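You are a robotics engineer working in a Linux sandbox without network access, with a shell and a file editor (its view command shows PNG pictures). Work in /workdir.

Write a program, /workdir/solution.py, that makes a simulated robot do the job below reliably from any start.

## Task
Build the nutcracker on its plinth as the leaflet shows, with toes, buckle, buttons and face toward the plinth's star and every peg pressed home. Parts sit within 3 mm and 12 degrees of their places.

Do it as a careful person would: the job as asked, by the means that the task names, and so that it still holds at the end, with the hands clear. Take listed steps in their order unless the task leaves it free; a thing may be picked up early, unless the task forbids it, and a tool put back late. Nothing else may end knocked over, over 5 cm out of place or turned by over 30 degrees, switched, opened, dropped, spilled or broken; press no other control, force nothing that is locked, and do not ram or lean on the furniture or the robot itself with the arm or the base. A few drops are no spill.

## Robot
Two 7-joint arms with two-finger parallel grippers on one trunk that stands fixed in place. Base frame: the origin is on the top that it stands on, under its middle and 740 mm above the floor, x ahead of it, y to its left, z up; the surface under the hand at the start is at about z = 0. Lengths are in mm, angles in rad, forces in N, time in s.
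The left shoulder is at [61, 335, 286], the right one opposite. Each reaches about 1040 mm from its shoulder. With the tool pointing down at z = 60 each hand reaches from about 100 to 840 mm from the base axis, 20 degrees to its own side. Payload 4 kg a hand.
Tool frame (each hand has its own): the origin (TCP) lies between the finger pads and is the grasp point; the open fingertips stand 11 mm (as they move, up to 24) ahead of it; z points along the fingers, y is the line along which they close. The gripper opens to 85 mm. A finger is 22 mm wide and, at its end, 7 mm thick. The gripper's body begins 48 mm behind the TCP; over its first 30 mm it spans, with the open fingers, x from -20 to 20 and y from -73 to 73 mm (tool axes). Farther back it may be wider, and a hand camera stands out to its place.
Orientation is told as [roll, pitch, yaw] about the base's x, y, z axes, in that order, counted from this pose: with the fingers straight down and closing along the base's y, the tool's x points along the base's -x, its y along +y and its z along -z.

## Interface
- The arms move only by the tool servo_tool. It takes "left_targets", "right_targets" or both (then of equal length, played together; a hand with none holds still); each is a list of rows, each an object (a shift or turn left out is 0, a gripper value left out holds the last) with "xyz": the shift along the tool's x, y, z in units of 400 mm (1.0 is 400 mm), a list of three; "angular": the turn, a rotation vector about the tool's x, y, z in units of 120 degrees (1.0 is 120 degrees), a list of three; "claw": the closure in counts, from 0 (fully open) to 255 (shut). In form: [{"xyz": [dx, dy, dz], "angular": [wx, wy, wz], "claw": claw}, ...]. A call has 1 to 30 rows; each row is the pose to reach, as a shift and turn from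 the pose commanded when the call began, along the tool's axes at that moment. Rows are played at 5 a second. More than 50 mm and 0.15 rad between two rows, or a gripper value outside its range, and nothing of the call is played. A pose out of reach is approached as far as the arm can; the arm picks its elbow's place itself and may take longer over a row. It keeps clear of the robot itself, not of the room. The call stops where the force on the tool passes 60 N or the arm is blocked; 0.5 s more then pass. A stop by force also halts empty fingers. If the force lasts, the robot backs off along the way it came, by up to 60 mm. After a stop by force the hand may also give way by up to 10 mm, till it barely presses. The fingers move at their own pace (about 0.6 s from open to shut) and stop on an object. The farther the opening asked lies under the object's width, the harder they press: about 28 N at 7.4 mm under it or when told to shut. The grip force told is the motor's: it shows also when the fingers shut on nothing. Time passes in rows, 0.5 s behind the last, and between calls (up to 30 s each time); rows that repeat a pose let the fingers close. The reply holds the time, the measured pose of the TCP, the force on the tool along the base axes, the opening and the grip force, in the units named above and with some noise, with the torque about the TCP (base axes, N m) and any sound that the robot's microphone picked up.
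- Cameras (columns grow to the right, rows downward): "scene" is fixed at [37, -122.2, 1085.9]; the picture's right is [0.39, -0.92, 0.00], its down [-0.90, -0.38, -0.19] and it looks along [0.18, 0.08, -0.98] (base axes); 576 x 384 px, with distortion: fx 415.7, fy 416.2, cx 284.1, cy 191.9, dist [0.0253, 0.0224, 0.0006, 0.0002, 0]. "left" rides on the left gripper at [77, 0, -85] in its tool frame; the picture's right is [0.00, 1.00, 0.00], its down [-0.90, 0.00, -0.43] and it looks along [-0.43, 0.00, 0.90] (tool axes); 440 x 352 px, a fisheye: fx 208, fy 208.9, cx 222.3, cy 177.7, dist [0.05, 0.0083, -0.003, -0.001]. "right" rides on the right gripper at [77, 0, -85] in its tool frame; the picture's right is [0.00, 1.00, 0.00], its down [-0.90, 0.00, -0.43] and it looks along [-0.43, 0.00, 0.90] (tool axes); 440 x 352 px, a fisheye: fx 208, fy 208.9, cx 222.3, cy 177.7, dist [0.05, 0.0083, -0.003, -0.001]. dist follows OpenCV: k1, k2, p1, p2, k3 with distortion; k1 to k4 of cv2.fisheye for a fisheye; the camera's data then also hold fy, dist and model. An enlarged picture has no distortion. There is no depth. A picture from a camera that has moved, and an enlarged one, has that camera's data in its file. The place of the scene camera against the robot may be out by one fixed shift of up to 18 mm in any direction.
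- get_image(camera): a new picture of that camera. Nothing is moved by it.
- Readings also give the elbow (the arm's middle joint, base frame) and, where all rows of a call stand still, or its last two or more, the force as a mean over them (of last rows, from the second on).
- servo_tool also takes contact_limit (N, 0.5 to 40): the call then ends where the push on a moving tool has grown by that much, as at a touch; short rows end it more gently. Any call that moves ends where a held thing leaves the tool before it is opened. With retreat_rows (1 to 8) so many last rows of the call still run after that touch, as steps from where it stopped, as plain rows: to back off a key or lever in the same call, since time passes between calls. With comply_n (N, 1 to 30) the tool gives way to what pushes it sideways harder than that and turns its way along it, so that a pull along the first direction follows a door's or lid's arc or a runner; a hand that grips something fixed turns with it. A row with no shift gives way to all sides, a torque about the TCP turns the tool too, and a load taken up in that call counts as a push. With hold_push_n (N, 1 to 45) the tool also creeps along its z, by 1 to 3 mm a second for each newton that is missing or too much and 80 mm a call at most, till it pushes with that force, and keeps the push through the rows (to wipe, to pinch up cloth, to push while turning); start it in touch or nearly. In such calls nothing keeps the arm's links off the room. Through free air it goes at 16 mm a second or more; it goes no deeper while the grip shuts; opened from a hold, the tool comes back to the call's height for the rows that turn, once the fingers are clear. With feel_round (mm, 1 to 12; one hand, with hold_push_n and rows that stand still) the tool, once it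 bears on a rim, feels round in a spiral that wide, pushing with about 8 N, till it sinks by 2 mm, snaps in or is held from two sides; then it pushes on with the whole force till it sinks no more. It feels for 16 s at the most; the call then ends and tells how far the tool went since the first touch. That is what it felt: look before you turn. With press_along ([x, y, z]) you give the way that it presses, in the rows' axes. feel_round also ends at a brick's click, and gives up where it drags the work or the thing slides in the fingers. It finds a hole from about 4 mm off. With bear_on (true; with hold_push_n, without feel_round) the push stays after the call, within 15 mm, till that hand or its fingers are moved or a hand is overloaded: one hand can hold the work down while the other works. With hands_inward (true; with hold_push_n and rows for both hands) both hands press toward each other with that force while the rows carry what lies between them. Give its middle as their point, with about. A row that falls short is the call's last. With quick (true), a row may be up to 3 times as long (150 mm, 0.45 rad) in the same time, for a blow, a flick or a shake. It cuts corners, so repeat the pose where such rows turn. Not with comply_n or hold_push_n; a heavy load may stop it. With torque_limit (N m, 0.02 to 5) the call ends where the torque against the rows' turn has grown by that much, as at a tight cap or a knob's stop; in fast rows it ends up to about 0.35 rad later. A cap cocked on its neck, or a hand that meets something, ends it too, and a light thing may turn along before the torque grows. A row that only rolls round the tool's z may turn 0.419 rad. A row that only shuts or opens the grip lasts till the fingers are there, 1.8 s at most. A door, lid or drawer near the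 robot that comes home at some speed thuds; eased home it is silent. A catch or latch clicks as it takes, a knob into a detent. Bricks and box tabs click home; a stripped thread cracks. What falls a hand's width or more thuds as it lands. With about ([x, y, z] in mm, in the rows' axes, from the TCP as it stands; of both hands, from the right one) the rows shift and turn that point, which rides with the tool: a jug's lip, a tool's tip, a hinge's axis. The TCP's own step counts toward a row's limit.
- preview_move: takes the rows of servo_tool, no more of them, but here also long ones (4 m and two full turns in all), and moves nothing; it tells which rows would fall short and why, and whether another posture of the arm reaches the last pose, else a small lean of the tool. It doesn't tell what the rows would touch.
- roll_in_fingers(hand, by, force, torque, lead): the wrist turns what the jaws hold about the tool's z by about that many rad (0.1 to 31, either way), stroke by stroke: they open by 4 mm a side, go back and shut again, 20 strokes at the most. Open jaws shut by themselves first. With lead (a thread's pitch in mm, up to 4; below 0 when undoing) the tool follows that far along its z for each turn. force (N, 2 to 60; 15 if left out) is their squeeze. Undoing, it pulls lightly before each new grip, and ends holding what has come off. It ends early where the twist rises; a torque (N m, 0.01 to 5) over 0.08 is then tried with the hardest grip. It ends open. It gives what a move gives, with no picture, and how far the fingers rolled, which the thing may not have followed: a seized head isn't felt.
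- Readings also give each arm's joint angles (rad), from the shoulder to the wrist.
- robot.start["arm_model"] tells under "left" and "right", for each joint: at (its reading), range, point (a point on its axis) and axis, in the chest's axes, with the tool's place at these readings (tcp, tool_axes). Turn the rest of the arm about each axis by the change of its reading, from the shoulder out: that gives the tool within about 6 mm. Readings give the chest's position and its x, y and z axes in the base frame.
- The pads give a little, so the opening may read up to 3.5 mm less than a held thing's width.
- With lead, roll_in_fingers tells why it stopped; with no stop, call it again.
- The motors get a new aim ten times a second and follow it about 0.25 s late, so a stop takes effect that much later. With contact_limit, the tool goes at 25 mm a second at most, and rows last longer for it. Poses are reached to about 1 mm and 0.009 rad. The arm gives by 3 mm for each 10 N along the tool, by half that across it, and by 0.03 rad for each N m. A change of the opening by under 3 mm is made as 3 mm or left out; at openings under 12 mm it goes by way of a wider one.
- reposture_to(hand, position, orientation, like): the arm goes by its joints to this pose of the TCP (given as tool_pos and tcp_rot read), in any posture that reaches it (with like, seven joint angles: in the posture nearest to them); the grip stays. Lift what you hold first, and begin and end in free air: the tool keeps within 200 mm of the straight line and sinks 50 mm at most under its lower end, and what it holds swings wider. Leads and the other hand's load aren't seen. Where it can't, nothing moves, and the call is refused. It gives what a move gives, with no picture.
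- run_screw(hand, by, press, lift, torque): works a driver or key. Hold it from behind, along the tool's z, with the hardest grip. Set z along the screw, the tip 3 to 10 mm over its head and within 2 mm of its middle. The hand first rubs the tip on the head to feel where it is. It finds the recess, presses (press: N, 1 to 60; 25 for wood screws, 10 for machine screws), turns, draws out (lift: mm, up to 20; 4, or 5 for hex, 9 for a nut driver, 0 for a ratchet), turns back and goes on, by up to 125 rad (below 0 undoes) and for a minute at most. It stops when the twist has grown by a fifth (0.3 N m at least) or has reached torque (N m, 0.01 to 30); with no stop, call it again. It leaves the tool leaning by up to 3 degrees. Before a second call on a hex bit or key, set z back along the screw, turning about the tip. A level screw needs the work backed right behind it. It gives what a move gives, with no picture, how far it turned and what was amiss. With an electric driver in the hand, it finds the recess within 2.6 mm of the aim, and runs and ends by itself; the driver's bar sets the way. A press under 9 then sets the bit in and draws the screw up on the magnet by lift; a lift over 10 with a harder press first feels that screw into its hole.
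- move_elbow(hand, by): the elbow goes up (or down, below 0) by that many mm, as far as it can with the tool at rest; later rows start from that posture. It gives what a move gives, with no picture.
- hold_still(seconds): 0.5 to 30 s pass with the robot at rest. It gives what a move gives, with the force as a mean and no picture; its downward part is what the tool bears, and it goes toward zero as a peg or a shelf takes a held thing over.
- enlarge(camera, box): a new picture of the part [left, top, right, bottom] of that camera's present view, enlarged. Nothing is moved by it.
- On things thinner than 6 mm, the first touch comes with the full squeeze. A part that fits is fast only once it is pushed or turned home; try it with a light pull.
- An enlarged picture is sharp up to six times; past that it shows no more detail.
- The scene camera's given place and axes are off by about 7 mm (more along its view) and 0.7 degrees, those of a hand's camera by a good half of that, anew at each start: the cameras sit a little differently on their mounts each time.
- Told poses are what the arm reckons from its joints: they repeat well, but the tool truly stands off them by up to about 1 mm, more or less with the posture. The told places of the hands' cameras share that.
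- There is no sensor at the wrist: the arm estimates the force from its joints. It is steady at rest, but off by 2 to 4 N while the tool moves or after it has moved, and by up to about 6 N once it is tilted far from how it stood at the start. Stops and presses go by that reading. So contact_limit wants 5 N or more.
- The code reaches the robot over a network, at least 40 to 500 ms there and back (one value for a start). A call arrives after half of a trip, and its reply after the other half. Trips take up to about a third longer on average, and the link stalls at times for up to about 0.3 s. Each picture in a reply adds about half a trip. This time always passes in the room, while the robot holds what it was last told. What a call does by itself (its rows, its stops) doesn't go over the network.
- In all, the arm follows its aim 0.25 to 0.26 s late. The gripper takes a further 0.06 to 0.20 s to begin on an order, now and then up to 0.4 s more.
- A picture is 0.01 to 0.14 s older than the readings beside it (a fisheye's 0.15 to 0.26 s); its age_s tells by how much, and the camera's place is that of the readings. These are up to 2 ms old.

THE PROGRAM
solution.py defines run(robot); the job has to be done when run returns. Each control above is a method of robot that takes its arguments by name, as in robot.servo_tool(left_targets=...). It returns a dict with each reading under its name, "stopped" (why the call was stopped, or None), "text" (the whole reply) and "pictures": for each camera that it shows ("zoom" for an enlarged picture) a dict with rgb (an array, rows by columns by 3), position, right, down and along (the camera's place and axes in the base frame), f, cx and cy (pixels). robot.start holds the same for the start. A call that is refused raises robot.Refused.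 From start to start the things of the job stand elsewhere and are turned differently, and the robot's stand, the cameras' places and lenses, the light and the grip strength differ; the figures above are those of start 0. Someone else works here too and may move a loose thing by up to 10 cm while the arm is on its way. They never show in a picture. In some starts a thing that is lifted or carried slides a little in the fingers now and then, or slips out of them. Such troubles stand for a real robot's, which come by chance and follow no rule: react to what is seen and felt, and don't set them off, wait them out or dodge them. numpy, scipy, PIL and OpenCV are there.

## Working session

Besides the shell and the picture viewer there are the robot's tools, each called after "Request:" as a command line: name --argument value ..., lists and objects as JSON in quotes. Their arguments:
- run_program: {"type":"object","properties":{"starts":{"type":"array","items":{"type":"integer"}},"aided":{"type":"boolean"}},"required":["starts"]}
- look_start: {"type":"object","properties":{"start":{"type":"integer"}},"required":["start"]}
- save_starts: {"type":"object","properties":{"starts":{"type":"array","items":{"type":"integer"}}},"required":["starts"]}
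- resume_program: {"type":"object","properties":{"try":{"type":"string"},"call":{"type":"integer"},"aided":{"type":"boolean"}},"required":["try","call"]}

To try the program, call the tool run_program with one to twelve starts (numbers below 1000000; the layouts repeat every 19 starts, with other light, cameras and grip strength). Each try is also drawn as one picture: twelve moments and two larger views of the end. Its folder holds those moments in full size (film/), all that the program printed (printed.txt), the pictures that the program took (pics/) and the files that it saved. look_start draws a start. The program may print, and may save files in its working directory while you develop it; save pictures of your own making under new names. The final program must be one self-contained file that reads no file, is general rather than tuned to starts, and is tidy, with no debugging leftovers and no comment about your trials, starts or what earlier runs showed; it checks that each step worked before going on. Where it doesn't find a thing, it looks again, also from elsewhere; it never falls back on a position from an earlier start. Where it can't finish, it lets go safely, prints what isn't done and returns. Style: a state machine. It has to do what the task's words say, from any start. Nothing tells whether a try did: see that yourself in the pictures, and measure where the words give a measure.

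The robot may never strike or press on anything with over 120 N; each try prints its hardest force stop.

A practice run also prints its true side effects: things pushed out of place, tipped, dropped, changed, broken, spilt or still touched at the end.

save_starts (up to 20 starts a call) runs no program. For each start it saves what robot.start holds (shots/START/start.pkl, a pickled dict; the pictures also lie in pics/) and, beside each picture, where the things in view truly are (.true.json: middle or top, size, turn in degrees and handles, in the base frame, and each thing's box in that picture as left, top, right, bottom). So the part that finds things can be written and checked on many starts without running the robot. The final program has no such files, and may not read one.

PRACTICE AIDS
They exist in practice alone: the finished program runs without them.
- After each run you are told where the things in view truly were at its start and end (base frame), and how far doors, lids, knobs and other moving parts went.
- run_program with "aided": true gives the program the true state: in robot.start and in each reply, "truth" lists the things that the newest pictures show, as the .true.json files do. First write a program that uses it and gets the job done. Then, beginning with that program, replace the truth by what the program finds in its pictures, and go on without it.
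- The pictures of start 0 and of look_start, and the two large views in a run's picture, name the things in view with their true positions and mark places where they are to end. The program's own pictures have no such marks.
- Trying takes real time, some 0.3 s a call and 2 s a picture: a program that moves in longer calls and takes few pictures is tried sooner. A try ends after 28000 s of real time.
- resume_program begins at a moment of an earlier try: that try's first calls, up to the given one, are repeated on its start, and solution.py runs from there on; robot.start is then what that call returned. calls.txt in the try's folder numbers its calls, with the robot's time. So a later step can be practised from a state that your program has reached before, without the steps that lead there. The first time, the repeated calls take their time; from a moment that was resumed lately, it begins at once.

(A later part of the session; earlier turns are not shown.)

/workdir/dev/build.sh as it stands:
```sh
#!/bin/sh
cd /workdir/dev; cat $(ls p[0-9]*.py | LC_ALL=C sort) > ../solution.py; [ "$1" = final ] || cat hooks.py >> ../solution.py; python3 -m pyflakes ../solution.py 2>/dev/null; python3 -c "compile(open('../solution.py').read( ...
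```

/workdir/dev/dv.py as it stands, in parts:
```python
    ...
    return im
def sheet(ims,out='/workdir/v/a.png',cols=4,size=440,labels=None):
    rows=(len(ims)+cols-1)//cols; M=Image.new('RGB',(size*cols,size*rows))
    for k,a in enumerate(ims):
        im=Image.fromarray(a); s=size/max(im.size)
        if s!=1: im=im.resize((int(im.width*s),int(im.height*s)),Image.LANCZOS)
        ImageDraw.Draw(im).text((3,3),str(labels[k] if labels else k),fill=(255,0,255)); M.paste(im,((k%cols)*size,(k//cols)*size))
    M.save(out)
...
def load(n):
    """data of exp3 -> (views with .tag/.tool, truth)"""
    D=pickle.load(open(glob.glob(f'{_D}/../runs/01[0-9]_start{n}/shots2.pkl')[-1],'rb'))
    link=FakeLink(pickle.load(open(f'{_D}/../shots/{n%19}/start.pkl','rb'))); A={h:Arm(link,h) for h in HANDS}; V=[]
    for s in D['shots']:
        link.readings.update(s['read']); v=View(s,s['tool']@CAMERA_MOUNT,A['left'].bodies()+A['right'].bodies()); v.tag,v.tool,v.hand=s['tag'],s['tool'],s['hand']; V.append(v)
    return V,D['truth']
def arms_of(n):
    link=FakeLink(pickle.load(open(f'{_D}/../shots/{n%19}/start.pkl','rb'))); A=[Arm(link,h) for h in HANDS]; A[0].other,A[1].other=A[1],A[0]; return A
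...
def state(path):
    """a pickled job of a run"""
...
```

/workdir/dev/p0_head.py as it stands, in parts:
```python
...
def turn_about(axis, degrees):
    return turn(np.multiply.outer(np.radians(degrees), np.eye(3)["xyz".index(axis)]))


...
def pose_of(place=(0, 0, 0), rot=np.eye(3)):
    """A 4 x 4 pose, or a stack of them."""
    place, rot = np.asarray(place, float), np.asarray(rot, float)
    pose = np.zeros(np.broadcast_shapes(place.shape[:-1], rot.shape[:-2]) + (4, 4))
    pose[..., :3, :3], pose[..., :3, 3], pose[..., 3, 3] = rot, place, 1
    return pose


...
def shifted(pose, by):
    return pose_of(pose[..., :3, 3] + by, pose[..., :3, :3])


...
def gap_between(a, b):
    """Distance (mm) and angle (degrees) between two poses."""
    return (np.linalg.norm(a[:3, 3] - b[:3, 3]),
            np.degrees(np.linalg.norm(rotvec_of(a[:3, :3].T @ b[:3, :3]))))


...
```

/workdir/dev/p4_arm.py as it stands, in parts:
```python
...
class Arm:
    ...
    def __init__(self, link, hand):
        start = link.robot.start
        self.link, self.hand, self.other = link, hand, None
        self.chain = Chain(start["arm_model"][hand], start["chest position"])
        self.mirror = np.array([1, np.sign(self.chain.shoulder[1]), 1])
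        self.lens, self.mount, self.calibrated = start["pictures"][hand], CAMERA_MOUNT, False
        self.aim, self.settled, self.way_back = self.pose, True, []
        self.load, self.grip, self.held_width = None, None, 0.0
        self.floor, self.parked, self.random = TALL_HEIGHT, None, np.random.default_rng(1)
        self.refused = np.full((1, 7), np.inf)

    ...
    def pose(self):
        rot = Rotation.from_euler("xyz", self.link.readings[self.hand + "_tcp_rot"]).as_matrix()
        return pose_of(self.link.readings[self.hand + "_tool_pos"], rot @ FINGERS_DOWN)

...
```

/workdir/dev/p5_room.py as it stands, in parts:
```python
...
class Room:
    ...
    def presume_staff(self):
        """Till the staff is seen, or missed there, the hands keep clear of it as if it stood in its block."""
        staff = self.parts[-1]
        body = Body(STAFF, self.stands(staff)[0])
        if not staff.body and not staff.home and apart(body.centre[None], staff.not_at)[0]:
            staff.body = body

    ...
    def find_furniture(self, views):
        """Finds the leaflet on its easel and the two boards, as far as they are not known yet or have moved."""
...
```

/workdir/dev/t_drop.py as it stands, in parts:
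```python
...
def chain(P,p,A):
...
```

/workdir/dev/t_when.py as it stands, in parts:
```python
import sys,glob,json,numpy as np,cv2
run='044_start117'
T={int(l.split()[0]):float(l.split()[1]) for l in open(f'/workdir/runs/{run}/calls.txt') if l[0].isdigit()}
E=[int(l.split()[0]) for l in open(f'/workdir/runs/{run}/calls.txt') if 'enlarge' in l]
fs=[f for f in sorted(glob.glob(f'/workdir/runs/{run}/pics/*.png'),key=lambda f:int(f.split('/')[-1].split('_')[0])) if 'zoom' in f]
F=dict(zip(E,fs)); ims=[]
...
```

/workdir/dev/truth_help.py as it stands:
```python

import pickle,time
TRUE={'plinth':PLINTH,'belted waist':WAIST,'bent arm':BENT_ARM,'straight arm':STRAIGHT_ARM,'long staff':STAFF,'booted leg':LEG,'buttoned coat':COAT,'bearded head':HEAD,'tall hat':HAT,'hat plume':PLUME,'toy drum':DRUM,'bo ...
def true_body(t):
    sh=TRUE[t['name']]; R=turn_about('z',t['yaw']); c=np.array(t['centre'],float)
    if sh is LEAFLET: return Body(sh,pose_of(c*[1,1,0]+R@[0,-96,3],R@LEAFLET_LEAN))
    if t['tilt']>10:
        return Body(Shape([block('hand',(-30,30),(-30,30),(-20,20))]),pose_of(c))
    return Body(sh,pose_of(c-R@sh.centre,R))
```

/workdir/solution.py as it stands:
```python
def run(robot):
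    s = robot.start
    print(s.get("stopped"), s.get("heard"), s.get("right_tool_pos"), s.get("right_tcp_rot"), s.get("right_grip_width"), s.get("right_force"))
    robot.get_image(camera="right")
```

```bash
cd /workdir/dev; cat > t_base.py <<'E'
import sys,glob,json,numpy as np,cv2,pickle
ims=[]
def pics(run):
    E=[int(l.split()[0]) for l in open(f'/workdir/runs/{run}/calls.txt') if 'enlarge' in l]
    fs=[f for f in sorted(glob.glob(f'/workdir/runs/{run}/pics/*.png'),key=lambda f:int(f.split('/')[-1].split('_')[0])) if 'zoom' in f]
    return dict(zip(E,fs))
from dv import *
A=arms_of(117); print([a.chain.shoulder for a in A])
F=pics('044_start117')
a=np.radians(np.arange(0,360,6))
for n in map(int,sys.argv[1:]):
    im0=cv2.imread(F[n]); im=cv2.resize(im0,(440,440)); j=json.load(open(F[n][:-3]+'json')); s=440/im0.shape[1]
    for arm in A:
      for r,z,col in((48,0,(255,0,255)),(60,0,(0,200,0)),(48,40,(0,0,255))):
        P=np.c_[r*np.cos(a),r*np.sin(a),0*a+z]+arm.chain.shoulder*(1,1,0)
        d=P-j['position']; zz=d@j['along']; u=np.c_[d@j['right']/zz*j['f']+j['cx'],d@j['down']/zz*j['f']+j['cy']]*s
        for k,(p,q) in enumerate(zip(u,zz)):
            if q>0 and abs(p).max()<2000:
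                cv2.circle(im,(int(p[0]),int(p[1])),1,col,-1)
                if k%15==0 and r==60: cv2.putText(im,str(k*6),(int(p[0]),int(p[1])),0,.5,(0,0,0),1)
    cv2.putText(im,f'#{n}',(4,16),0,.55,(0,0,255),2); ims.append(im)
while len(ims)%4: ims.append(0*ims[0])
cv2.imwrite('/workdir/v/a.png',np.vstack([np.hstack(ims[k:k+4]) for k in range(0,len(ims),4)]))
E
python3 t_base.py 748 753 768 773 781 800 830 701
```

```text
[array([ 59.9, 329.9, 285.7]), array([  59.9, -330.1,  285.7])]
```

View /workdir/v/a.png

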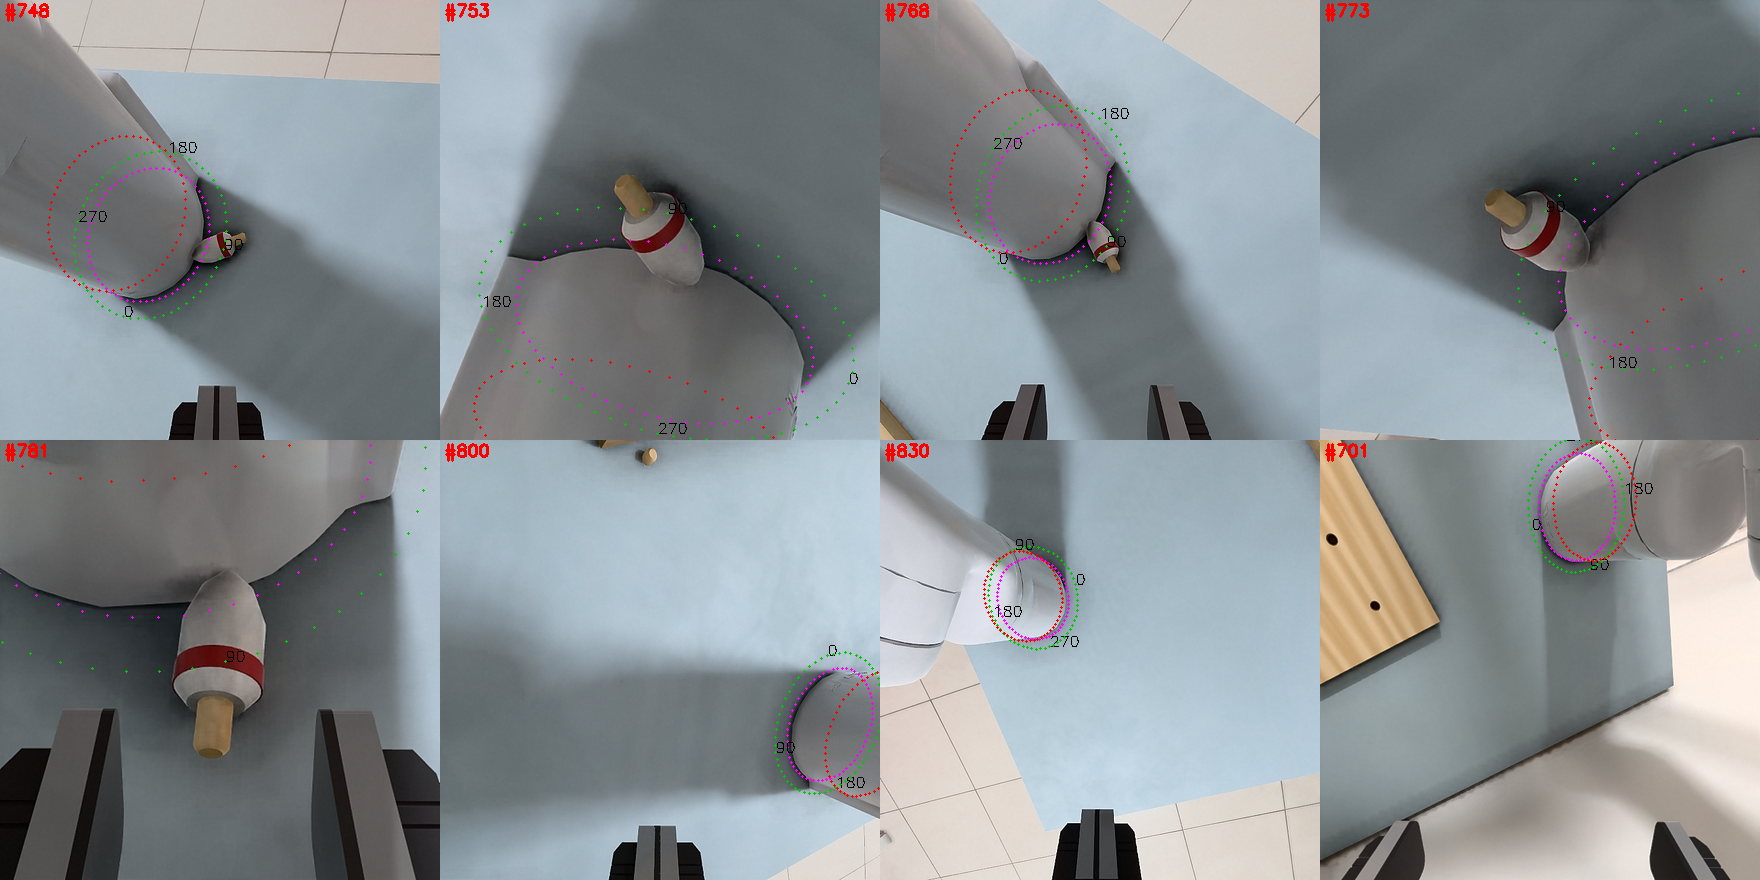

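```bash
cd /workdir/dev; cat > t_800.py <<'E'
import glob,json,numpy as np,cv2
run='044_start117'
E=[int(l.split()[0]) for l in open(f'/workdir/runs/{run}/calls.txt') if 'enlarge' in l]
fs=[f for f in sorted(glob.glob(f'/workdir/runs/{run}/pics/*.png'),key=lambda f:int(f.split('/')[-1].split('_')[0])) if 'zoom' in f]
F=dict(zip(E,fs))
im=cv2.imread(F[800]); j=json.load(open(F[800][:-3]+'json')); print(im.shape,j)
for u in((209,17),(180,3),(220,220)):
    d=np.array(j['along'])+np.array(j['right'])*(u[0]-j['cx'])/j['f']+np.array(j['down'])*(u[1]-j['cy'])/j['f']; print(u,np.array(j['position'])+d*(5-j['position'][2])/d[2])
a=cv2.resize(im[0:60,140:260],None,fx=7,fy=7,interpolation=cv2.INTER_CUBIC)
b=cv2.resize(cv2.imread(F[814]),(420,420)); c=cv2.resize(cv2.imread(F[827]),(420,420))
cv2.imwrite('/workdir/v/a.png',np.hstack([a,b,c]))
E
python3 t_800.py; sed -n '796,812p' ../runs/044_start117/calls.txt | awk '{printf "%s:%s:%s ", $1,$2,substr($4,1,3)}'
```

```text
(440, 440, 3) {'position': [196.3, -91.1, 237.1], 'right': [-0.2407, -0.8792, 0.4111], 'down': [-0.8752, 0.3797, 0.2996], 'along': [-0.4195, -0.2878, -0.8609], 'f': 388.7, 'cx': 220.6, 'cy': 336.9, 'age_s': 0.175}
(209, 17) [ 260.13668644 -210.09035018    5.        ]
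(180, 3) [ 267.74746157 -195.46408748    5.        ]
(220, 220) [ 158.27295526 -188.8132477     5.        ]
796:1471.5:hol 797:1474.8:rep 798:1478.0:rep 799:1479.3:hol 800:1479.6:enl 801:1483.2:rep 802:1486.5:rep 803:1489.8:rep 804:1493.1:rep 805:1496.3:rep 806:1498.5:rep 807:1499.8:hol 808:1500.1:enl 809:1502.5:rep 810:1503.8:hol 811:1504.0:enl 812:1506.3:rep 
```

View /workdir/v/a.png

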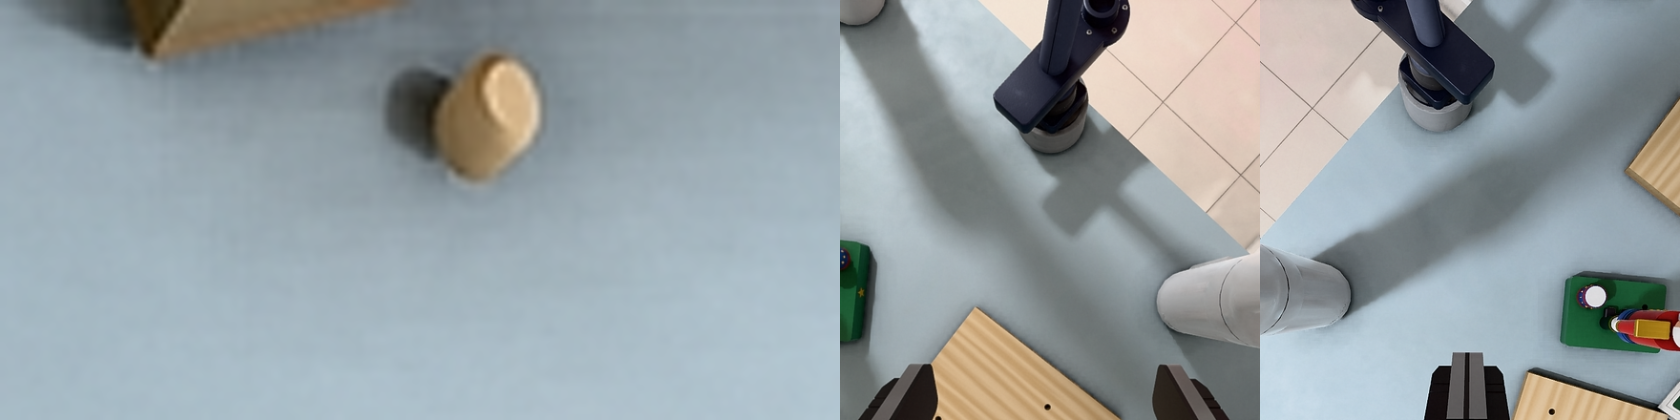

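```bash
cd /workdir/dev; cat > t_board2.py <<'E'
from dv import *
rng=np.random.default_rng(int(sys.argv[1]))
fs=['036_start86/stock659.pkl','036_start89/stock757.pkl','036_start86/stock600.pkl','048_start111/stock81.pkl','036_start88/stock71.pkl','035_start78/stock85.pkl']
for f in fs[int(sys.argv[1])::2]:
  for k in (None,0,1):
    job=state(f); room=job.room; views=job.views[:8]
    for p in room.parts: 
        if not p.home and p.name!='staff': p.body=None
    true={b.shape:b.pose.copy() for b in room.boards}
    if k is not None:
        b=room.boards[k]; w=rng.uniform(0,6.3); b.pose=shifted(b.pose@pose_of(rot=turn_about('z',15)),(80*np.cos(w),80*np.sin(w),0))
    t=time.time(); room.find_furniture(views); room.presume_staff()
    print(f,k,[np.array(gap_between(b.pose,true[b.shape])) for b in room.boards],room.parts[-1].body and room.parts[-1].body.centre,round(time.time()-t),flush=True)
E
(python3 t_board2.py 0 & python3 t_board2.py 1; wait) 2>&1 | sort; ./build.sh final; python3 lint.py
```

```text
035_start78/stock85.pkl 0 [array([0.54, 0.02]), array([0.42, 0.06])] [ 329.81 -323.49   96.  ] 1
035_start78/stock85.pkl 1 [array([0.38, 0.06]), array([0.89, 0.04])] [ 329.85 -323.45   95.74] 1
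035_start78/stock85.pkl None [array([0.38, 0.06]), array([0.54, 0.02])] [ 332.93 -318.85   96.01] 0
036_start86/stock600.pkl 0 [array([0.48, 0.02]), array([0.66, 0.03])] [ 434.71 -414.41   96.  ] 1
036_start86/stock600.pkl 1 [array([0.23, 0.02]), array([0.81, 0.01])] [ 434.92 -414.83   95.88] 1
036_start86/stock600.pkl None [array([0.23, 0.02]), array([0.48, 0.02])] [ 434.04 -415.02   93.82] 0
036_start86/stock659.pkl 0 [array([0.45, 0.01]), array([0.81, 0.01])] [ 435.7  -414.34   96.  ] 1
036_start86/stock659.pkl 1 [array([0.07, 0.  ]), array([0.68, 0.03])] [ 435.55 -415.12   96.08] 1
036_start86/stock659.pkl None [array([0.07, 0.  ]), array([0.45, 0.01])] [ 435.23 -414.75   94.52] 0
036_start88/stock71.pkl 0 [array([0.46, 0.01]), array([0.31, 0.01])] [ 435.04 -364.41   95.68] 1
036_start88/stock71.pkl 1 [array([0.43, 0.02]), array([1.6 , 0.01])] [ 434.98 -363.19   96.  ] 1
036_start88/stock71.pkl None [array([0.43, 0.02]), array([0.46, 0.01])] [ 436.43 -360.54   96.  ] 0
036_start89/stock757.pkl 0 [array([0.44, 0.01]), array([0.72, 0.06])] [ 452.58 -471.96   96.01] 1
036_start89/stock757.pkl 1 [array([0.52, 0.04]), array([1.35, 0.01])] [ 453.06 -470.28   96.  ] 1
036_start89/stock757.pkl None [array([0.52, 0.04]), array([0.44, 0.01])] [ 452.48 -472.14   95.93] 0
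048_start111/stock81.pkl 0 [array([2.24, 0.03]), array([1.21, 0.03])] [ 435.51 -215.96   96.  ] 1
048_start111/stock81.pkl 1 [array([1.  , 0.01]), array([2.33, 0.04])] [ 435.6  -215.7    96.08] 1
048_start111/stock81.pkl None [array([1.  , 0.01]), array([2.24, 0.03])] [ 439.19 -209.2    96.01] 0
2599 ../solution.py
no docstring: ['head_solids']
long [] blank3 0
```

Request:
run_program --starts '[120,121,122,123,124,125,126,127,128,129,130,131]'

```text
start 120: the program ran to its end; ended at 1918 s after 846 calls; force stops 0; side effects: none; picture: runs/056_start120/film.png
truly, at the start (base frame, mm): plinth middle [328.0, -62.0, 12.0], turned 28.0 degrees; belted waist middle [277.0, 163.0, 28.0], turned -139.0 degrees; bent arm middle [397.0, -290.0, 54.0], turned -89.0 degrees; straight arm middle [411.0, -357.0, 49.0], turned -89.0 degrees; long staff middle [412.0, -463.0, 96.0], turned -89.0 degrees; booted leg middle [216.0, 338.0, 10.0], turned -9.0 degrees; booted leg middle [264.0, 234.0, 46.0], turned -91.0 degrees; buttoned coat middle [377.0, 128.0, 34.0], turned -91.0 degrees; bearded head middle [531.0, 325.0, 25.0], turned -119.0 degrees; tall hat middle [160.0, -322.0, 20.0], turned -168.0 degrees; hat plume middle [188.0, -422.0, 8.0], turned -31.0 degrees; nutcracker leaflet middle [575.0, -85.0, 133.0], turned -90.0 degrees; head board middle [351.0, -369.0, 37.0], turned -89.0 degrees; body board middle [329.0, 197.0, 8.0], turned -91.0 degrees
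truly, at the end (base frame, mm): plinth middle [328.0, -62.0, 12.0], turned 28.0 degrees; belted waist middle [323.0, -51.0, 99.0], turned 28.0 degrees; bent arm middle [301.0, -78.0, 141.0], turned 27.0 degrees; straight arm middle [352.0, -36.0, 136.0], turned 28.0 degrees; long staff middle [299.0, -93.0, 105.0], turned -72.0 degrees; booted leg middle [314.0, -62.0, 55.0], turned 27.0 degrees; booted leg middle [337.0, -50.0, 55.0], turned 29.0 degrees; buttoned coat middle [323.0, -51.0, 131.0], turned 28.0 degrees; bearded head middle [323.0, -51.0, 175.0], turned 29.0 degrees; tall hat middle [323.0, -51.0, 216.0], turned -63.0 degrees; hat plume middle [323.0, -51.0, 251.0], turned 102.0 degrees; toy drum middle [377.0, -61.0, 32.0], turned 26.0 degrees; head board middle [351.0, -369.0, 37.0], turned -89.0 degrees
The nutcracker is built.

start 121: the program ran to its end; ended at 1581 s after 885 calls; force stops 0; side effects: none; picture: runs/056_start121/film.png
truly, at the start (base frame, mm): plinth middle [369.0, -91.0, 12.0], turned 71.0 degrees; belted waist middle [270.0, 135.0, 28.0], turned -90.0 degrees; bent arm middle [372.0, -291.0, 54.0], turned -90.0 degrees; straight arm middle [385.0, -358.0, 49.0], turned -90.0 degrees; long staff middle [386.0, -465.0, 96.0], turned -90.0 degrees; booted leg middle [138.0, 87.0, 10.0], turned -145.0 degrees; booted leg middle [259.0, 235.0, 46.0], turned -90.0 degrees; buttoned coat middle [375.0, 131.0, 34.0], turned -90.0 degrees; bearded head middle [510.0, 288.0, 17.0], turned -65.0 degrees; tall hat middle [157.0, -333.0, 20.0], turned -177.0 degrees; hat plume middle [180.0, -382.0, 8.0], turned -137.0 degrees; toy drum middle [265.0, -360.0, 23.0], turned -90.0 degrees; nutcracker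 leaflet middle [569.0, -68.0, 133.0], turned -86.0 degrees; head board middle [325.0, -370.0, 37.0], turned -90.0 degrees
truly, at the end (base frame, mm): plinth middle [369.0, -91.0, 12.0], turned 71.0 degrees; belted waist middle [358.0, -87.0, 99.0], turned 71.0 degrees; bent arm middle [360.0, -122.0, 141.0], turned 71.0 degrees; straight arm middle [368.0, -56.0, 136.0], turned 71.0 degrees; long staff middle [371.0, -134.0, 105.0], turned -55.0 degrees; booted leg middle [358.0, -101.0, 55.0], turned 72.0 degrees; booted leg middle [367.0, -76.0, 55.0], turned 71.0 degrees; buttoned coat middle [358.0, -87.0, 131.0], turned 71.0 degrees; bearded head middle [358.0, -87.0, 175.0], turned 71.0 degrees; tall hat middle [358.0, -87.0, 216.0], turned -84.0 degrees; hat plume middle [358.0, -87.0, 251.0], turned -82.0 degrees; toy drum middle [404.0, -56.0, 32.0], turned 34.0 degrees; head board middle [325.0, -370.0, 37.0], turned -90.0 degrees
waist: stopped in row 9 (right hand): the held thing left the tool; the commanded pose is now the measured one
plume: stopped in row 7 (right hand): the held thing left the tool; the commanded pose is now the measured one
The nutcracker is built.

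start 122: the program ran to its end; ended at 1612 s after 831 calls; force stops 0; side effects: none; picture: runs/056_start122/film.png
truly, at the start (base frame, mm): plinth middle [310.0, -78.0, 12.0], turned -29.0 degrees; belted waist middle [201.0, 216.0, 23.0], turned 57.0 degrees; bent arm middle [372.0, -241.0, 54.0], turned -90.0 degrees; straight arm middle [385.0, -309.0, 49.0], turned -90.0 degrees; long staff middle [385.0, -415.0, 96.0], turned -90.0 degrees; booted leg middle [198.0, 331.0, 10.0], turned 12.0 degrees; booted leg middle [260.0, 285.0, 46.0], turned -90.0 degrees; buttoned coat middle [375.0, 181.0, 34.0], turned -90.0 degrees; bearded head middle [375.0, 330.0, 30.0], turned -90.0 degrees; tall hat middle [142.0, -211.0, 20.0], turned -62.0 degrees; hat plume middle [198.0, -343.0, 7.0], turned 62.0 degrees; toy drum middle [182.0, -417.0, 15.0], turned -87.0 degrees; nutcracker leaflet middle [575.0, 11.0, 133.0], turned -92.0 degrees; head board middle [325.0, -320.0, 37.0], turned -90.0 degrees; body board middle [325.0, 250.0, 8.0], turned -90.0 degrees
truly, at the end (base frame, mm): plinth middle [310.0, -78.0, 12.0], turned -29.0 degrees; belted waist middle [317.0, -68.0, 99.0], turned -30.0 degrees; bent arm middle [282.0, -63.0, 141.0], turned -30.0 degrees; straight arm middle [345.0, -84.0, 136.0], turned -30.0 degrees; long staff middle [269.0, -71.0, 105.0], turned -27.0 degrees; booted leg middle [302.0, -66.0, 55.0], turned -31.0 degrees; booted leg middle [325.0, -79.0, 55.0], turned -28.0 degrees; buttoned coat middle [317.0, -68.0, 131.0], turned -30.0 degrees; bearded head middle [317.0, -68.0, 175.0], turned -30.0 degrees; tall hat middle [317.0, -68.0, 216.0], turned -90.0 degrees; hat plume middle [317.0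, -68.0, 251.0], turned -41.0 degrees; toy drum middle [338.0, -119.0, 32.0], turned -56.0 degrees; head board middle [325.0, -320.0, 37.0], turned -90.0 degrees; body board middle [325.0, 250.0, 8.0], turned -90.0 degrees
The nutcracker is built.

start 123: the program ran to its end; ended at 1543 s after 792 calls; force stops 0; side effects: none; picture: runs/056_start123/film.png
truly, at the start (base frame, mm): plinth middle [402.0, -2.0, 12.0], turned 178.0 degrees; belted waist middle [297.0, 411.0, 28.0], turned 126.0 degrees; bent arm middle [438.0, -164.0, 54.0], turned -90.0 degrees; straight arm middle [452.0, -231.0, 49.0], turned -90.0 degrees; long staff middle [453.0, -337.0, 96.0], turned -90.0 degrees; booted leg middle [217.0, 220.0, 10.0], turned 162.0 degrees; booted leg middle [205.0, 299.0, 12.0], turned -89.0 degrees; buttoned coat middle [446.0, 158.0, 20.0], turned 161.0 degrees; bearded head middle [479.0, 534.0, 17.0], turned 75.0 degrees; tall hat middle [229.0, -104.0, 20.0], turned 109.0 degrees; hat plume middle [232.0, -307.0, 8.0], turned -35.0 degrees; toy drum middle [185.0, -223.0, 18.0], turned 65.0 degrees; nutcracker leaflet middle [632.0, 79.0, 133.0], turned -90.0 degrees; head board middle [392.0, -242.0, 37.0], turned -90.0 degrees; body board middle [385.0, 350.0, 8.0], turned -90.0 degrees
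truly, at the end (base frame, mm): plinth middle [403.0, -3.0, 12.0], turned 178.0 degrees; belted waist middle [402.0, -15.0, 99.0], turned 178.0 degrees; bent arm middle [435.0, -3.0, 141.0], turned 178.0 degrees; straight arm middle [370.0, -14.0, 136.0], turned 178.0 degrees; long staff middle [444.0, 10.0, 105.0], turned 149.0 degrees; booted leg middle [389.0, -9.0, 55.0], turned 177.0 degrees; booted leg middle [415.0, -10.0, 55.0], turned 176.0 degrees; buttoned coat middle [402.0, -15.0, 131.0], turned 178.0 degrees; bearded head middle [402.0, -15.0, 175.0], turned 178.0 degrees; tall hat middle [402.0, -15.0, 216.0], turned 74.0 degrees; hat plume middle [402.0, -15.0, 251.0], turned 79.0 degrees; toy drum middle [359.0, 21.0, 32.0], turned -155.0 degrees; body board middle [385.0, 350.0, 8.0], turned -90.0 degrees
The nutcracker is built.

start 124: the program ran to its end; ended at 2086 s after 995 calls; force stops 0; side effects: none; picture: runs/056_start124/film.png
truly, at the start (base frame, mm): plinth middle [431.0, 4.0, 12.0], turned -61.0 degrees; belted waist middle [253.0, 197.0, 24.0], turned -180.0 degrees; bent arm middle [422.0, -241.0, 54.0], turned -90.0 degrees; straight arm middle [435.0, -309.0, 49.0], turned -90.0 degrees; long staff middle [435.0, -415.0, 96.0], turned -90.0 degrees; booted leg middle [221.0, 372.0, 10.0], turned 32.0 degrees; booted leg middle [310.0, 285.0, 46.0], turned -90.0 degrees; buttoned coat middle [425.0, 181.0, 34.0], turned -90.0 degrees; bearded head middle [540.0, 245.0, 17.0], turned -88.0 degrees; tall hat middle [227.0, -200.0, 20.0], turned 151.0 degrees; hat plume middle [248.0, -422.0, 8.0], turned -138.0 degrees; toy drum middle [184.0, -332.0, 18.0], turned 88.0 degrees; nutcracker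 leaflet middle [625.0, 4.0, 133.0], turned -90.0 degrees; head board middle [375.0, -320.0, 37.0], turned -90.0 degrees; body board middle [375.0, 250.0, 8.0], turned -90.0 degrees
truly, at the end (base frame, mm): plinth middle [432.0, 4.0, 12.0], turned -61.0 degrees; belted waist middle [442.0, 10.0, 99.0], turned -61.0 degrees; bent arm middle [415.0, 32.0, 141.0], turned -61.0 degrees; straight arm middle [458.0, -18.0, 136.0], turned -61.0 degrees; long staff middle [399.0, 32.0, 105.0], turned 11.0 degrees; booted leg middle [444.0, -4.0, 55.0], turned -61.0 degrees; booted leg middle [431.0, 18.0, 55.0], turned -60.0 degrees; buttoned coat middle [442.0, 10.0, 131.0], turned -61.0 degrees; bearded head middle [442.0, 10.0, 175.0], turned -61.0 degrees; tall hat middle [442.0, 10.0, 216.0], turned -121.0 degrees; hat plume middle [442.0, 10.0, 251.0], turned -67.0 degrees; toy drum middle [434.0, -45.0, 32.0], turned 71.0 degrees; head board middle [375.0, -320.0, 37.0], turned -90.0 degrees
drum: it has moved
waist: stopped in row 8 (right hand): the held thing left the tool; the commanded pose is now the measured one
head: the fingers did not close on it
head: the fingers did not close on it
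The nutcracker is built.

start 125: the program ran to its end; ended at 1367 s after 805 calls; force stops 0; side effects: none; picture: runs/056_start125/film.png
truly, at the start (base frame, mm): plinth middle [312.0, -14.0, 12.0], turned 10.0 degrees; belted waist middle [350.0, 180.0, 28.0], turned -93.0 degrees; bent arm middle [424.0, -249.0, 54.0], turned -87.0 degrees; straight arm middle [441.0, -315.0, 49.0], turned -87.0 degrees; long staff middle [447.0, -421.0, 96.0], turned -87.0 degrees; booted leg middle [251.0, 200.0, 11.0], turned 59.0 degrees; booted leg middle [308.0, 260.0, 46.0], turned -90.0 degrees; buttoned coat middle [423.0, 155.0, 34.0], turned -90.0 degrees; bearded head middle [623.0, 237.0, 17.0], turned 61.0 degrees; tall hat middle [317.0, -243.0, 31.0], turned -87.0 degrees; hat plume middle [258.0, -364.0, 8.0], turned -140.0 degrees; toy drum middle [176.0, -348.0, 18.0], turned 23.0 degrees; head board middle [382.0, -329.0, 37.0], turned -87.0 degrees; nutcracker leaflet middle [625.0, -35.0, 133.0], turned -90.0 degrees; body board middle [373.0, 224.0, 8.0], turned -90.0 degrees
truly, at the end (base frame, mm): plinth middle [312.0, -14.0, 12.0], turned 10.0 degrees; belted waist middle [309.0, -2.0, 99.0], turned 10.0 degrees; bent arm middle [280.0, -21.0, 141.0], turned 10.0 degrees; straight arm middle [341.0, 3.0, 136.0], turned 10.0 degrees; long staff middle [274.0, -35.0, 105.0], turned -34.0 degrees; booted leg middle [323.0, -5.0, 55.0], turned 9.0 degrees; booted leg middle [298.0, -10.0, 55.0], turned 10.0 degrees; buttoned coat middle [310.0, -2.0, 131.0], turned 10.0 degrees; bearded head middle [310.0, -2.0, 175.0], turned 10.0 degrees; tall hat middle [310.0, -2.0, 216.0], turned -130.0 degrees; hat plume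 middle [310.0, -2.0, 251.0], turned -62.0 degrees; toy drum middle [359.0, -28.0, 32.0], turned -21.0 degrees; head board middle [382.0, -329.0, 37.0], turned -87.0 degrees
first leg: no grasp suits
The nutcracker is built.

start 126: the program ran to its end; ended at 1784 s after 924 calls; force stops 0; side effects: none; picture: runs/056_start126/film.png
truly, at the start (base frame, mm): plinth middle [296.0, -17.0, 12.0], turned 12.0 degrees; belted waist middle [253.0, 262.0, 23.0], turned 78.0 degrees; bent arm middle [422.0, -191.0, 54.0], turned -90.0 degrees; straight arm middle [435.0, -258.0, 49.0], turned -90.0 degrees; long staff middle [435.0, -365.0, 96.0], turned -90.0 degrees; booted leg middle [249.0, 354.0, 10.0], turned 12.0 degrees; booted leg middle [309.0, 335.0, 46.0], turned -90.0 degrees; buttoned coat middle [425.0, 231.0, 34.0], turned -90.0 degrees; bearded head middle [478.0, 473.0, 17.0], turned 96.0 degrees; tall hat middle [119.0, -201.0, 20.0], turned 175.0 degrees; hat plume middle [252.0, -377.0, 8.0], turned -48.0 degrees; toy drum middle [315.0, -260.0, 23.0], turned -90.0 degrees; nutcracker leaflet middle [614.0, 63.0, 133.0], turned -93.0 degrees; head board middle [375.0, -270.0, 37.0], turned -90.0 degrees; body board middle [375.0, 300.0, 8.0], turned -90.0 degrees
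truly, at the end (base frame, mm): plinth middle [296.0, -16.0, 12.0], turned 12.0 degrees; belted waist middle [294.0, -4.0, 99.0], turned 12.0 degrees; bent arm middle [265.0, -24.0, 141.0], turned 12.0 degrees; straight arm middle [326.0, 3.0, 136.0], turned 12.0 degrees; long staff middle [260.0, -39.0, 105.0], turned -8.0 degrees; booted leg middle [308.0, -7.0, 55.0], turned 13.0 degrees; booted leg middle [282.0, -13.0, 55.0], turned 12.0 degrees; buttoned coat middle [294.0, -4.0, 131.0], turned 12.0 degrees; bearded head middle [294.0, -4.0, 175.0], turned 11.0 degrees; tall hat middle [294.0, -4.0, 216.0], turned -174.0 degrees; hat plume middle [294.0, -4.0, 251.0], turned 76.0 degrees; toy drum middle [344.0, -29.0, 32.0], turned 27.0 degrees; body board middle [375.0, 300.0, 8.0], turned -90.0 degrees; head board middle [376.0, -270.0, 37.0], turned -89.0 degrees
plume: stopped in row 12 (left hand): the held thing left the tool; the commanded pose is now the measured one
plume: it is not where it was seen
The nutcracker is built.

start 127: the program ran to its end; ended at 1270 s after 756 calls; force stops 0; side effects: none; picture: runs/056_start127/film.png
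truly, at the start (base frame, mm): plinth middle [336.0, -77.0, 12.0], turned -177.0 degrees; belted waist middle [347.0, 163.0, 28.0], turned -179.0 degrees; bent arm middle [447.0, -298.0, 54.0], turned -92.0 degrees; straight arm middle [457.0, -366.0, 49.0], turned -92.0 degrees; long staff middle [453.0, -472.0, 96.0], turned -92.0 degrees; booted leg middle [233.0, 123.0, 10.0], turned 13.0 degrees; booted leg middle [309.0, 235.0, 46.0], turned -90.0 degrees; buttoned coat middle [425.0, 131.0, 34.0], turned -90.0 degrees; bearded head middle [510.0, 453.0, 17.0], turned 57.0 degrees; tall hat middle [304.0, -209.0, 20.0], turned 176.0 degrees; hat plume middle [245.0, -455.0, 8.0], turned -135.0 degrees; toy drum middle [205.0, -377.0, 18.0], turned 73.0 degrees; head board middle [397.0, -375.0, 37.0], turned -92.0 degrees; nutcracker leaflet middle [632.0, -94.0, 133.0], turned -90.0 degrees; body board middle [375.0, 200.0, 8.0], turned -90.0 degrees
truly, at the end (base frame, mm): plinth middle [336.0, -77.0, 12.0], turned -177.0 degrees; belted waist middle [337.0, -89.0, 99.0], turned -177.0 degrees; bent arm middle [369.0, -74.0, 141.0], turned -177.0 degrees; straight arm middle [305.0, -91.0, 136.0], turned -177.0 degrees; long staff middle [376.0, -60.0, 105.0], turned -36.0 degrees; booted leg middle [350.0, -83.0, 55.0], turned -178.0 degrees; booted leg middle [324.0, -84.0, 55.0], turned -176.0 degrees; buttoned coat middle [337.0, -89.0, 131.0], turned -177.0 degrees; bearded head middle [337.0, -89.0, 175.0], turned -178.0 degrees; tall hat middle [337.0, -89.0, 216.0], turned -179.0 degrees; hat plume middle [337.0, -89.0, 251.0], turned -56.0 degrees; toy drum middle [291.0, -57.0, 32.0], turned -144.0 degrees; head board middle [397.0, -374.0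, 37.0], turned -92.0 degrees
The nutcracker is built.

start 128: the program ran to its end; ended at 2066 s after 961 calls; force stops 0; side effects: none; picture: runs/056_start128/film.png
truly, at the start (base frame, mm): plinth middle [398.0, 4.0, 12.0], turned -22.0 degrees; belted waist middle [343.0, 179.0, 28.0], turned -38.0 degrees; bent arm middle [427.0, -248.0, 54.0], turned -92.0 degrees; straight arm middle [438.0, -316.0, 49.0], turned -92.0 degrees; long staff middle [435.0, -422.0, 96.0], turned -92.0 degrees; booted leg middle [228.0, 192.0, 10.0], turned -156.0 degrees; booted leg middle [309.0, 285.0, 46.0], turned -90.0 degrees; buttoned coat middle [425.0, 181.0, 34.0], turned -90.0 degrees; bearded head middle [551.0, 248.0, 17.0], turned 110.0 degrees; tall hat middle [250.0, -184.0, 20.0], turned 169.0 degrees; hat plume middle [252.0, -399.0, 8.0], turned -47.0 degrees; toy drum middle [222.0, -340.0, 15.0], turned -94.0 degrees; nutcracker leaflet middle [622.0, -13.0, 133.0], turned -92.0 degrees; body board middle [375.0, 250.0, 8.0], turned -90.0 degrees; head board middle [378.0, -325.0, 37.0], turned -92.0 degrees
truly, at the end (base frame, mm): plinth middle [399.0, 4.0, 12.0], turned -22.0 degrees; belted waist middle [403.0, 16.0, 99.0], turned -22.0 degrees; bent arm middle [369.0, 15.0, 141.0], turned -22.0 degrees; straight arm middle [434.0, 4.0, 136.0], turned -22.0 degrees; long staff middle [357.0, 5.0, 105.0], turned -16.0 degrees; booted leg middle [413.0, 5.0, 55.0], turned -22.0 degrees; booted leg middle [389.0, 15.0, 55.0], turned -22.0 degrees; buttoned coat middle [404.0, 15.0, 131.0], turned -22.0 degrees; bearded head middle [404.0, 15.0, 175.0], turned -21.0 degrees; tall hat middle [404.0, 15.0, 216.0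], turned 68.0 degrees; hat plume middle [404.0, 15.0, 251.0], turned -71.0 degrees; toy drum middle [431.0, -33.0, 32.0], turned -164.0 degrees; head board middle [378.0, -325.0, 37.0], turned -92.0 degrees
head: stopped in row 4 (right hand): the held thing left the tool; the commanded pose is now the measured one
hat: stopped in row 4 (left hand): the held thing left the tool; the commanded pose is now the measured one
plume: stopped in row 6 (right hand): the held thing left the tool; the commanded pose is now the measured one
The nutcracker is built.

start 129: the program ran to its end; ended at 1944 s after 983 calls; force stops 0; side effects: none; picture: runs/056_start129/film.png
truly, at the start (base frame, mm): plinth middle [347.0, -26.0, 12.0], turned -169.0 degrees; belted waist middle [380.0, 176.0, 28.0], turned -20.0 degrees; bent arm middle [422.0, -241.0, 54.0], turned -90.0 degrees; straight arm middle [435.0, -308.0, 49.0], turned -90.0 degrees; long staff middle [436.0, -415.0, 96.0], turned -90.0 degrees; booted leg middle [174.0, 147.0, 10.0], turned 150.0 degrees; booted leg middle [309.0, 285.0, 46.0], turned -90.0 degrees; buttoned coat middle [543.0, 260.0, 20.0], turned -103.0 degrees; bearded head middle [425.0, 330.0, 30.0], turned -90.0 degrees; tall hat middle [315.0, -230.0, 31.0], turned -90.0 degrees; hat plume middle [253.0, -331.0, 8.0], turned 158.0 degrees; toy drum middle [157.0, -343.0, 18.0], turned 113.0 degrees; nutcracker leaflet middle [611.0, -48.0, 133.0], turned -90.0 degrees; head board middle [375.0, -320.0, 37.0], turned -90.0 degrees; body board middle [375.0, 250.0, 8.0], turned -90.0 degrees
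truly, at the end (base frame, mm): plinth middle [347.0, -26.0, 12.0], turned -169.0 degrees; belted waist middle [350.0, -38.0, 99.0], turned -169.0 degrees; bent arm middle [379.0, -19.0, 141.0], turned -170.0 degrees; straight arm middle [318.0, -44.0, 136.0], turned -169.0 degrees; long staff middle [384.0, -5.0, 105.0], turned -120.0 degrees; booted leg middle [361.0, -30.0, 55.0], turned -170.0 degrees; booted leg middle [335.0, -35.0, 55.0], turned -170.0 degrees; buttoned coat middle [350.0, -38.0, 131.0], turned -169.0 degrees; bearded head middle [350.0, -38.0, 175.0], turned -169.0 degrees; tall hat middle [350.0, -38.0, 216.0], turned 9.0 degrees; hat plume middle [350.0, -38.0, 251.0], turned -124.0 degrees; toy drum middle [300.0, -13.0, 32.0], turned -121.0 degrees; head board middle [375.0, -321.0, 37.0], turned -90.0 degrees
straight arm: stopped in row 5 (right hand): the held thing left the tool; the commanded pose is now the measured one
straight arm: stopped in row 4 (right hand): the held thing left the tool; the commanded pose is now the measured one
straight arm: it is not where it was seen
head: stopped in row 15 (left hand): the held thing left the tool; the commanded pose is now the measured one
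The nutcracker is built.

start 130: the program ran to its end; ended at 1658 s after 953 calls; force stops 0; side effects: none; picture: runs/056_start130/film.png
truly, at the start (base frame, mm): plinth middle [368.0, 128.0, 12.0], turned 177.0 degrees; belted waist middle [343.0, 419.0, 28.0], turned 91.0 degrees; bent arm middle [422.0, -41.0, 54.0], turned -90.0 degrees; straight arm middle [435.0, -109.0, 49.0], turned -90.0 degrees; long staff middle [435.0, -215.0, 96.0], turned -90.0 degrees; booted leg middle [199.0, 309.0, 10.0], turned -159.0 degrees; booted leg middle [220.0, 452.0, 10.0], turned -110.0 degrees; buttoned coat middle [426.0, 382.0, 34.0], turned -91.0 degrees; bearded head middle [428.0, 531.0, 30.0], turned -91.0 degrees; tall hat middle [160.0, -230.0, 20.0], turned -91.0 degrees; hat plume middle [315.0, -190.0, 24.0], turned -90.0 degrees; toy drum middle [164.0, -134.0, 18.0], turned -102.0 degrees; nutcracker leaflet middle [626.0, 232.0, 133.0], turned -88.0 degrees; body board middle [377.0, 451.0, 8.0], turned -91.0 degrees; head board middle [375.0, -120.0, 37.0], turned -90.0 degrees
truly, at the end (base frame, mm): plinth middle [368.0, 128.0, 12.0], turned 177.0 degrees; belted waist middle [367.0, 116.0, 99.0], turned 178.0 degrees; bent arm middle [401.0, 128.0, 141.0], turned 178.0 degrees; straight arm middle [335.0, 117.0, 136.0], turned 178.0 degrees; long staff middle [408.0, 141.0, 105.0], turned -81.0 degrees; booted leg middle [355.0, 122.0, 55.0], turned 173.0 degrees; booted leg middle [381.0, 121.0, 55.0], turned 173.0 degrees; buttoned coat middle [368.0, 116.0, 131.0], turned 178.0 degrees; bearded head middle [368.0, 116.0, 175.0], turned 178.0 degrees; tall hat middle [368.0, 116.0, 216.0], turned -94.0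 degrees; hat plume middle [368.0, 116.0, 251.0], turned 16.0 degrees; toy drum middle [325.0, 152.0, 32.0], turned -70.0 degrees; body board middle [377.0, 451.0, 8.0], turned -91.0 degrees
bent arm: stopped in row 6 (left hand): the held thing left the tool; the commanded pose is now the measured one
hat: stopped in row 8 (left hand): the held thing left the tool; the commanded pose is now the measured one
hat: it is not where it was seen
plume: stopped in row 10 (right hand): the held thing left the tool; the commanded pose is now the measured one
The nutcracker is built.

start 131: the program ran to its end; ended at 1988 s after 1010 calls; force stops 0; side effects: none; picture: runs/056_start131/film.png
truly, at the start (base frame, mm): plinth middle [312.0, -38.0, 12.0], turned 42.0 degrees; belted waist middle [270.0, 185.0, 28.0], turned -90.0 degrees; bent arm middle [358.0, -239.0, 54.0], turned -84.0 degrees; straight arm middle [379.0, -304.0, 49.0], turned -84.0 degrees; long staff middle [391.0, -410.0, 96.0], turned -84.0 degrees; booted leg middle [196.0, 308.0, 10.0], turned 6.0 degrees; booted leg middle [259.0, 285.0, 46.0], turned -90.0 degrees; buttoned coat middle [375.0, 181.0, 34.0], turned -90.0 degrees; bearded head middle [375.0, 330.0, 30.0], turned -90.0 degrees; tall hat middle [164.0, -256.0, 20.0], turned 160.0 degrees; hat plume middle [201.0, -364.0, 8.0], turned 159.0 degrees; toy drum middle [260.0, -318.0, 23.0], turned -84.0 degrees; nutcracker leaflet middle [566.0, -10.0, 133.0], turned -88.0 degrees; head board middle [321.0, -322.0, 37.0], turned -84.0 degrees; body board middle [325.0, 250.0, 8.0], turned -90.0 degrees
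truly, at the end (base frame, mm): plinth middle [312.0, -38.0, 12.0], turned 42.0 degrees; belted waist middle [304.0, -30.0, 99.0], turned 42.0 degrees; bent arm middle [289.0, -61.0, 141.0], turned 42.0 degrees; straight arm middle [328.0, -8.0, 136.0], turned 42.0 degrees; long staff middle [292.0, -77.0, 105.0], turned 43.0 degrees; booted leg middle [317.0, -25.0, 55.0], turned 42.0 degrees; booted leg middle [298.0, -42.0, 55.0], turned 43.0 degrees; buttoned coat middle [304.0, -30.0, 131.0], turned 42.0 degrees; bearded head middle [304.0, -30.0, 175.0], turned 44.0 degrees; tall hat middle [304.0, -30.0, 216.0], turned -94.0 degrees; hat plume middle [304.0, -30.0, 251.0], turned -127.0 degrees; toy drum middle [359.0, -25.0, 32.0], turned 153.0 degrees; head board middle [318.0, -324.0, 37.0], turned -85.0 degrees; body board middle [325.0, 250.0, 8.0], turned -90.0 degrees
plume: it has moved
plume: stopped in row 17 (right hand): the held thing left the tool; the commanded pose is now the measured one
staff: it is not where it was seen
The nutcracker is built.
```

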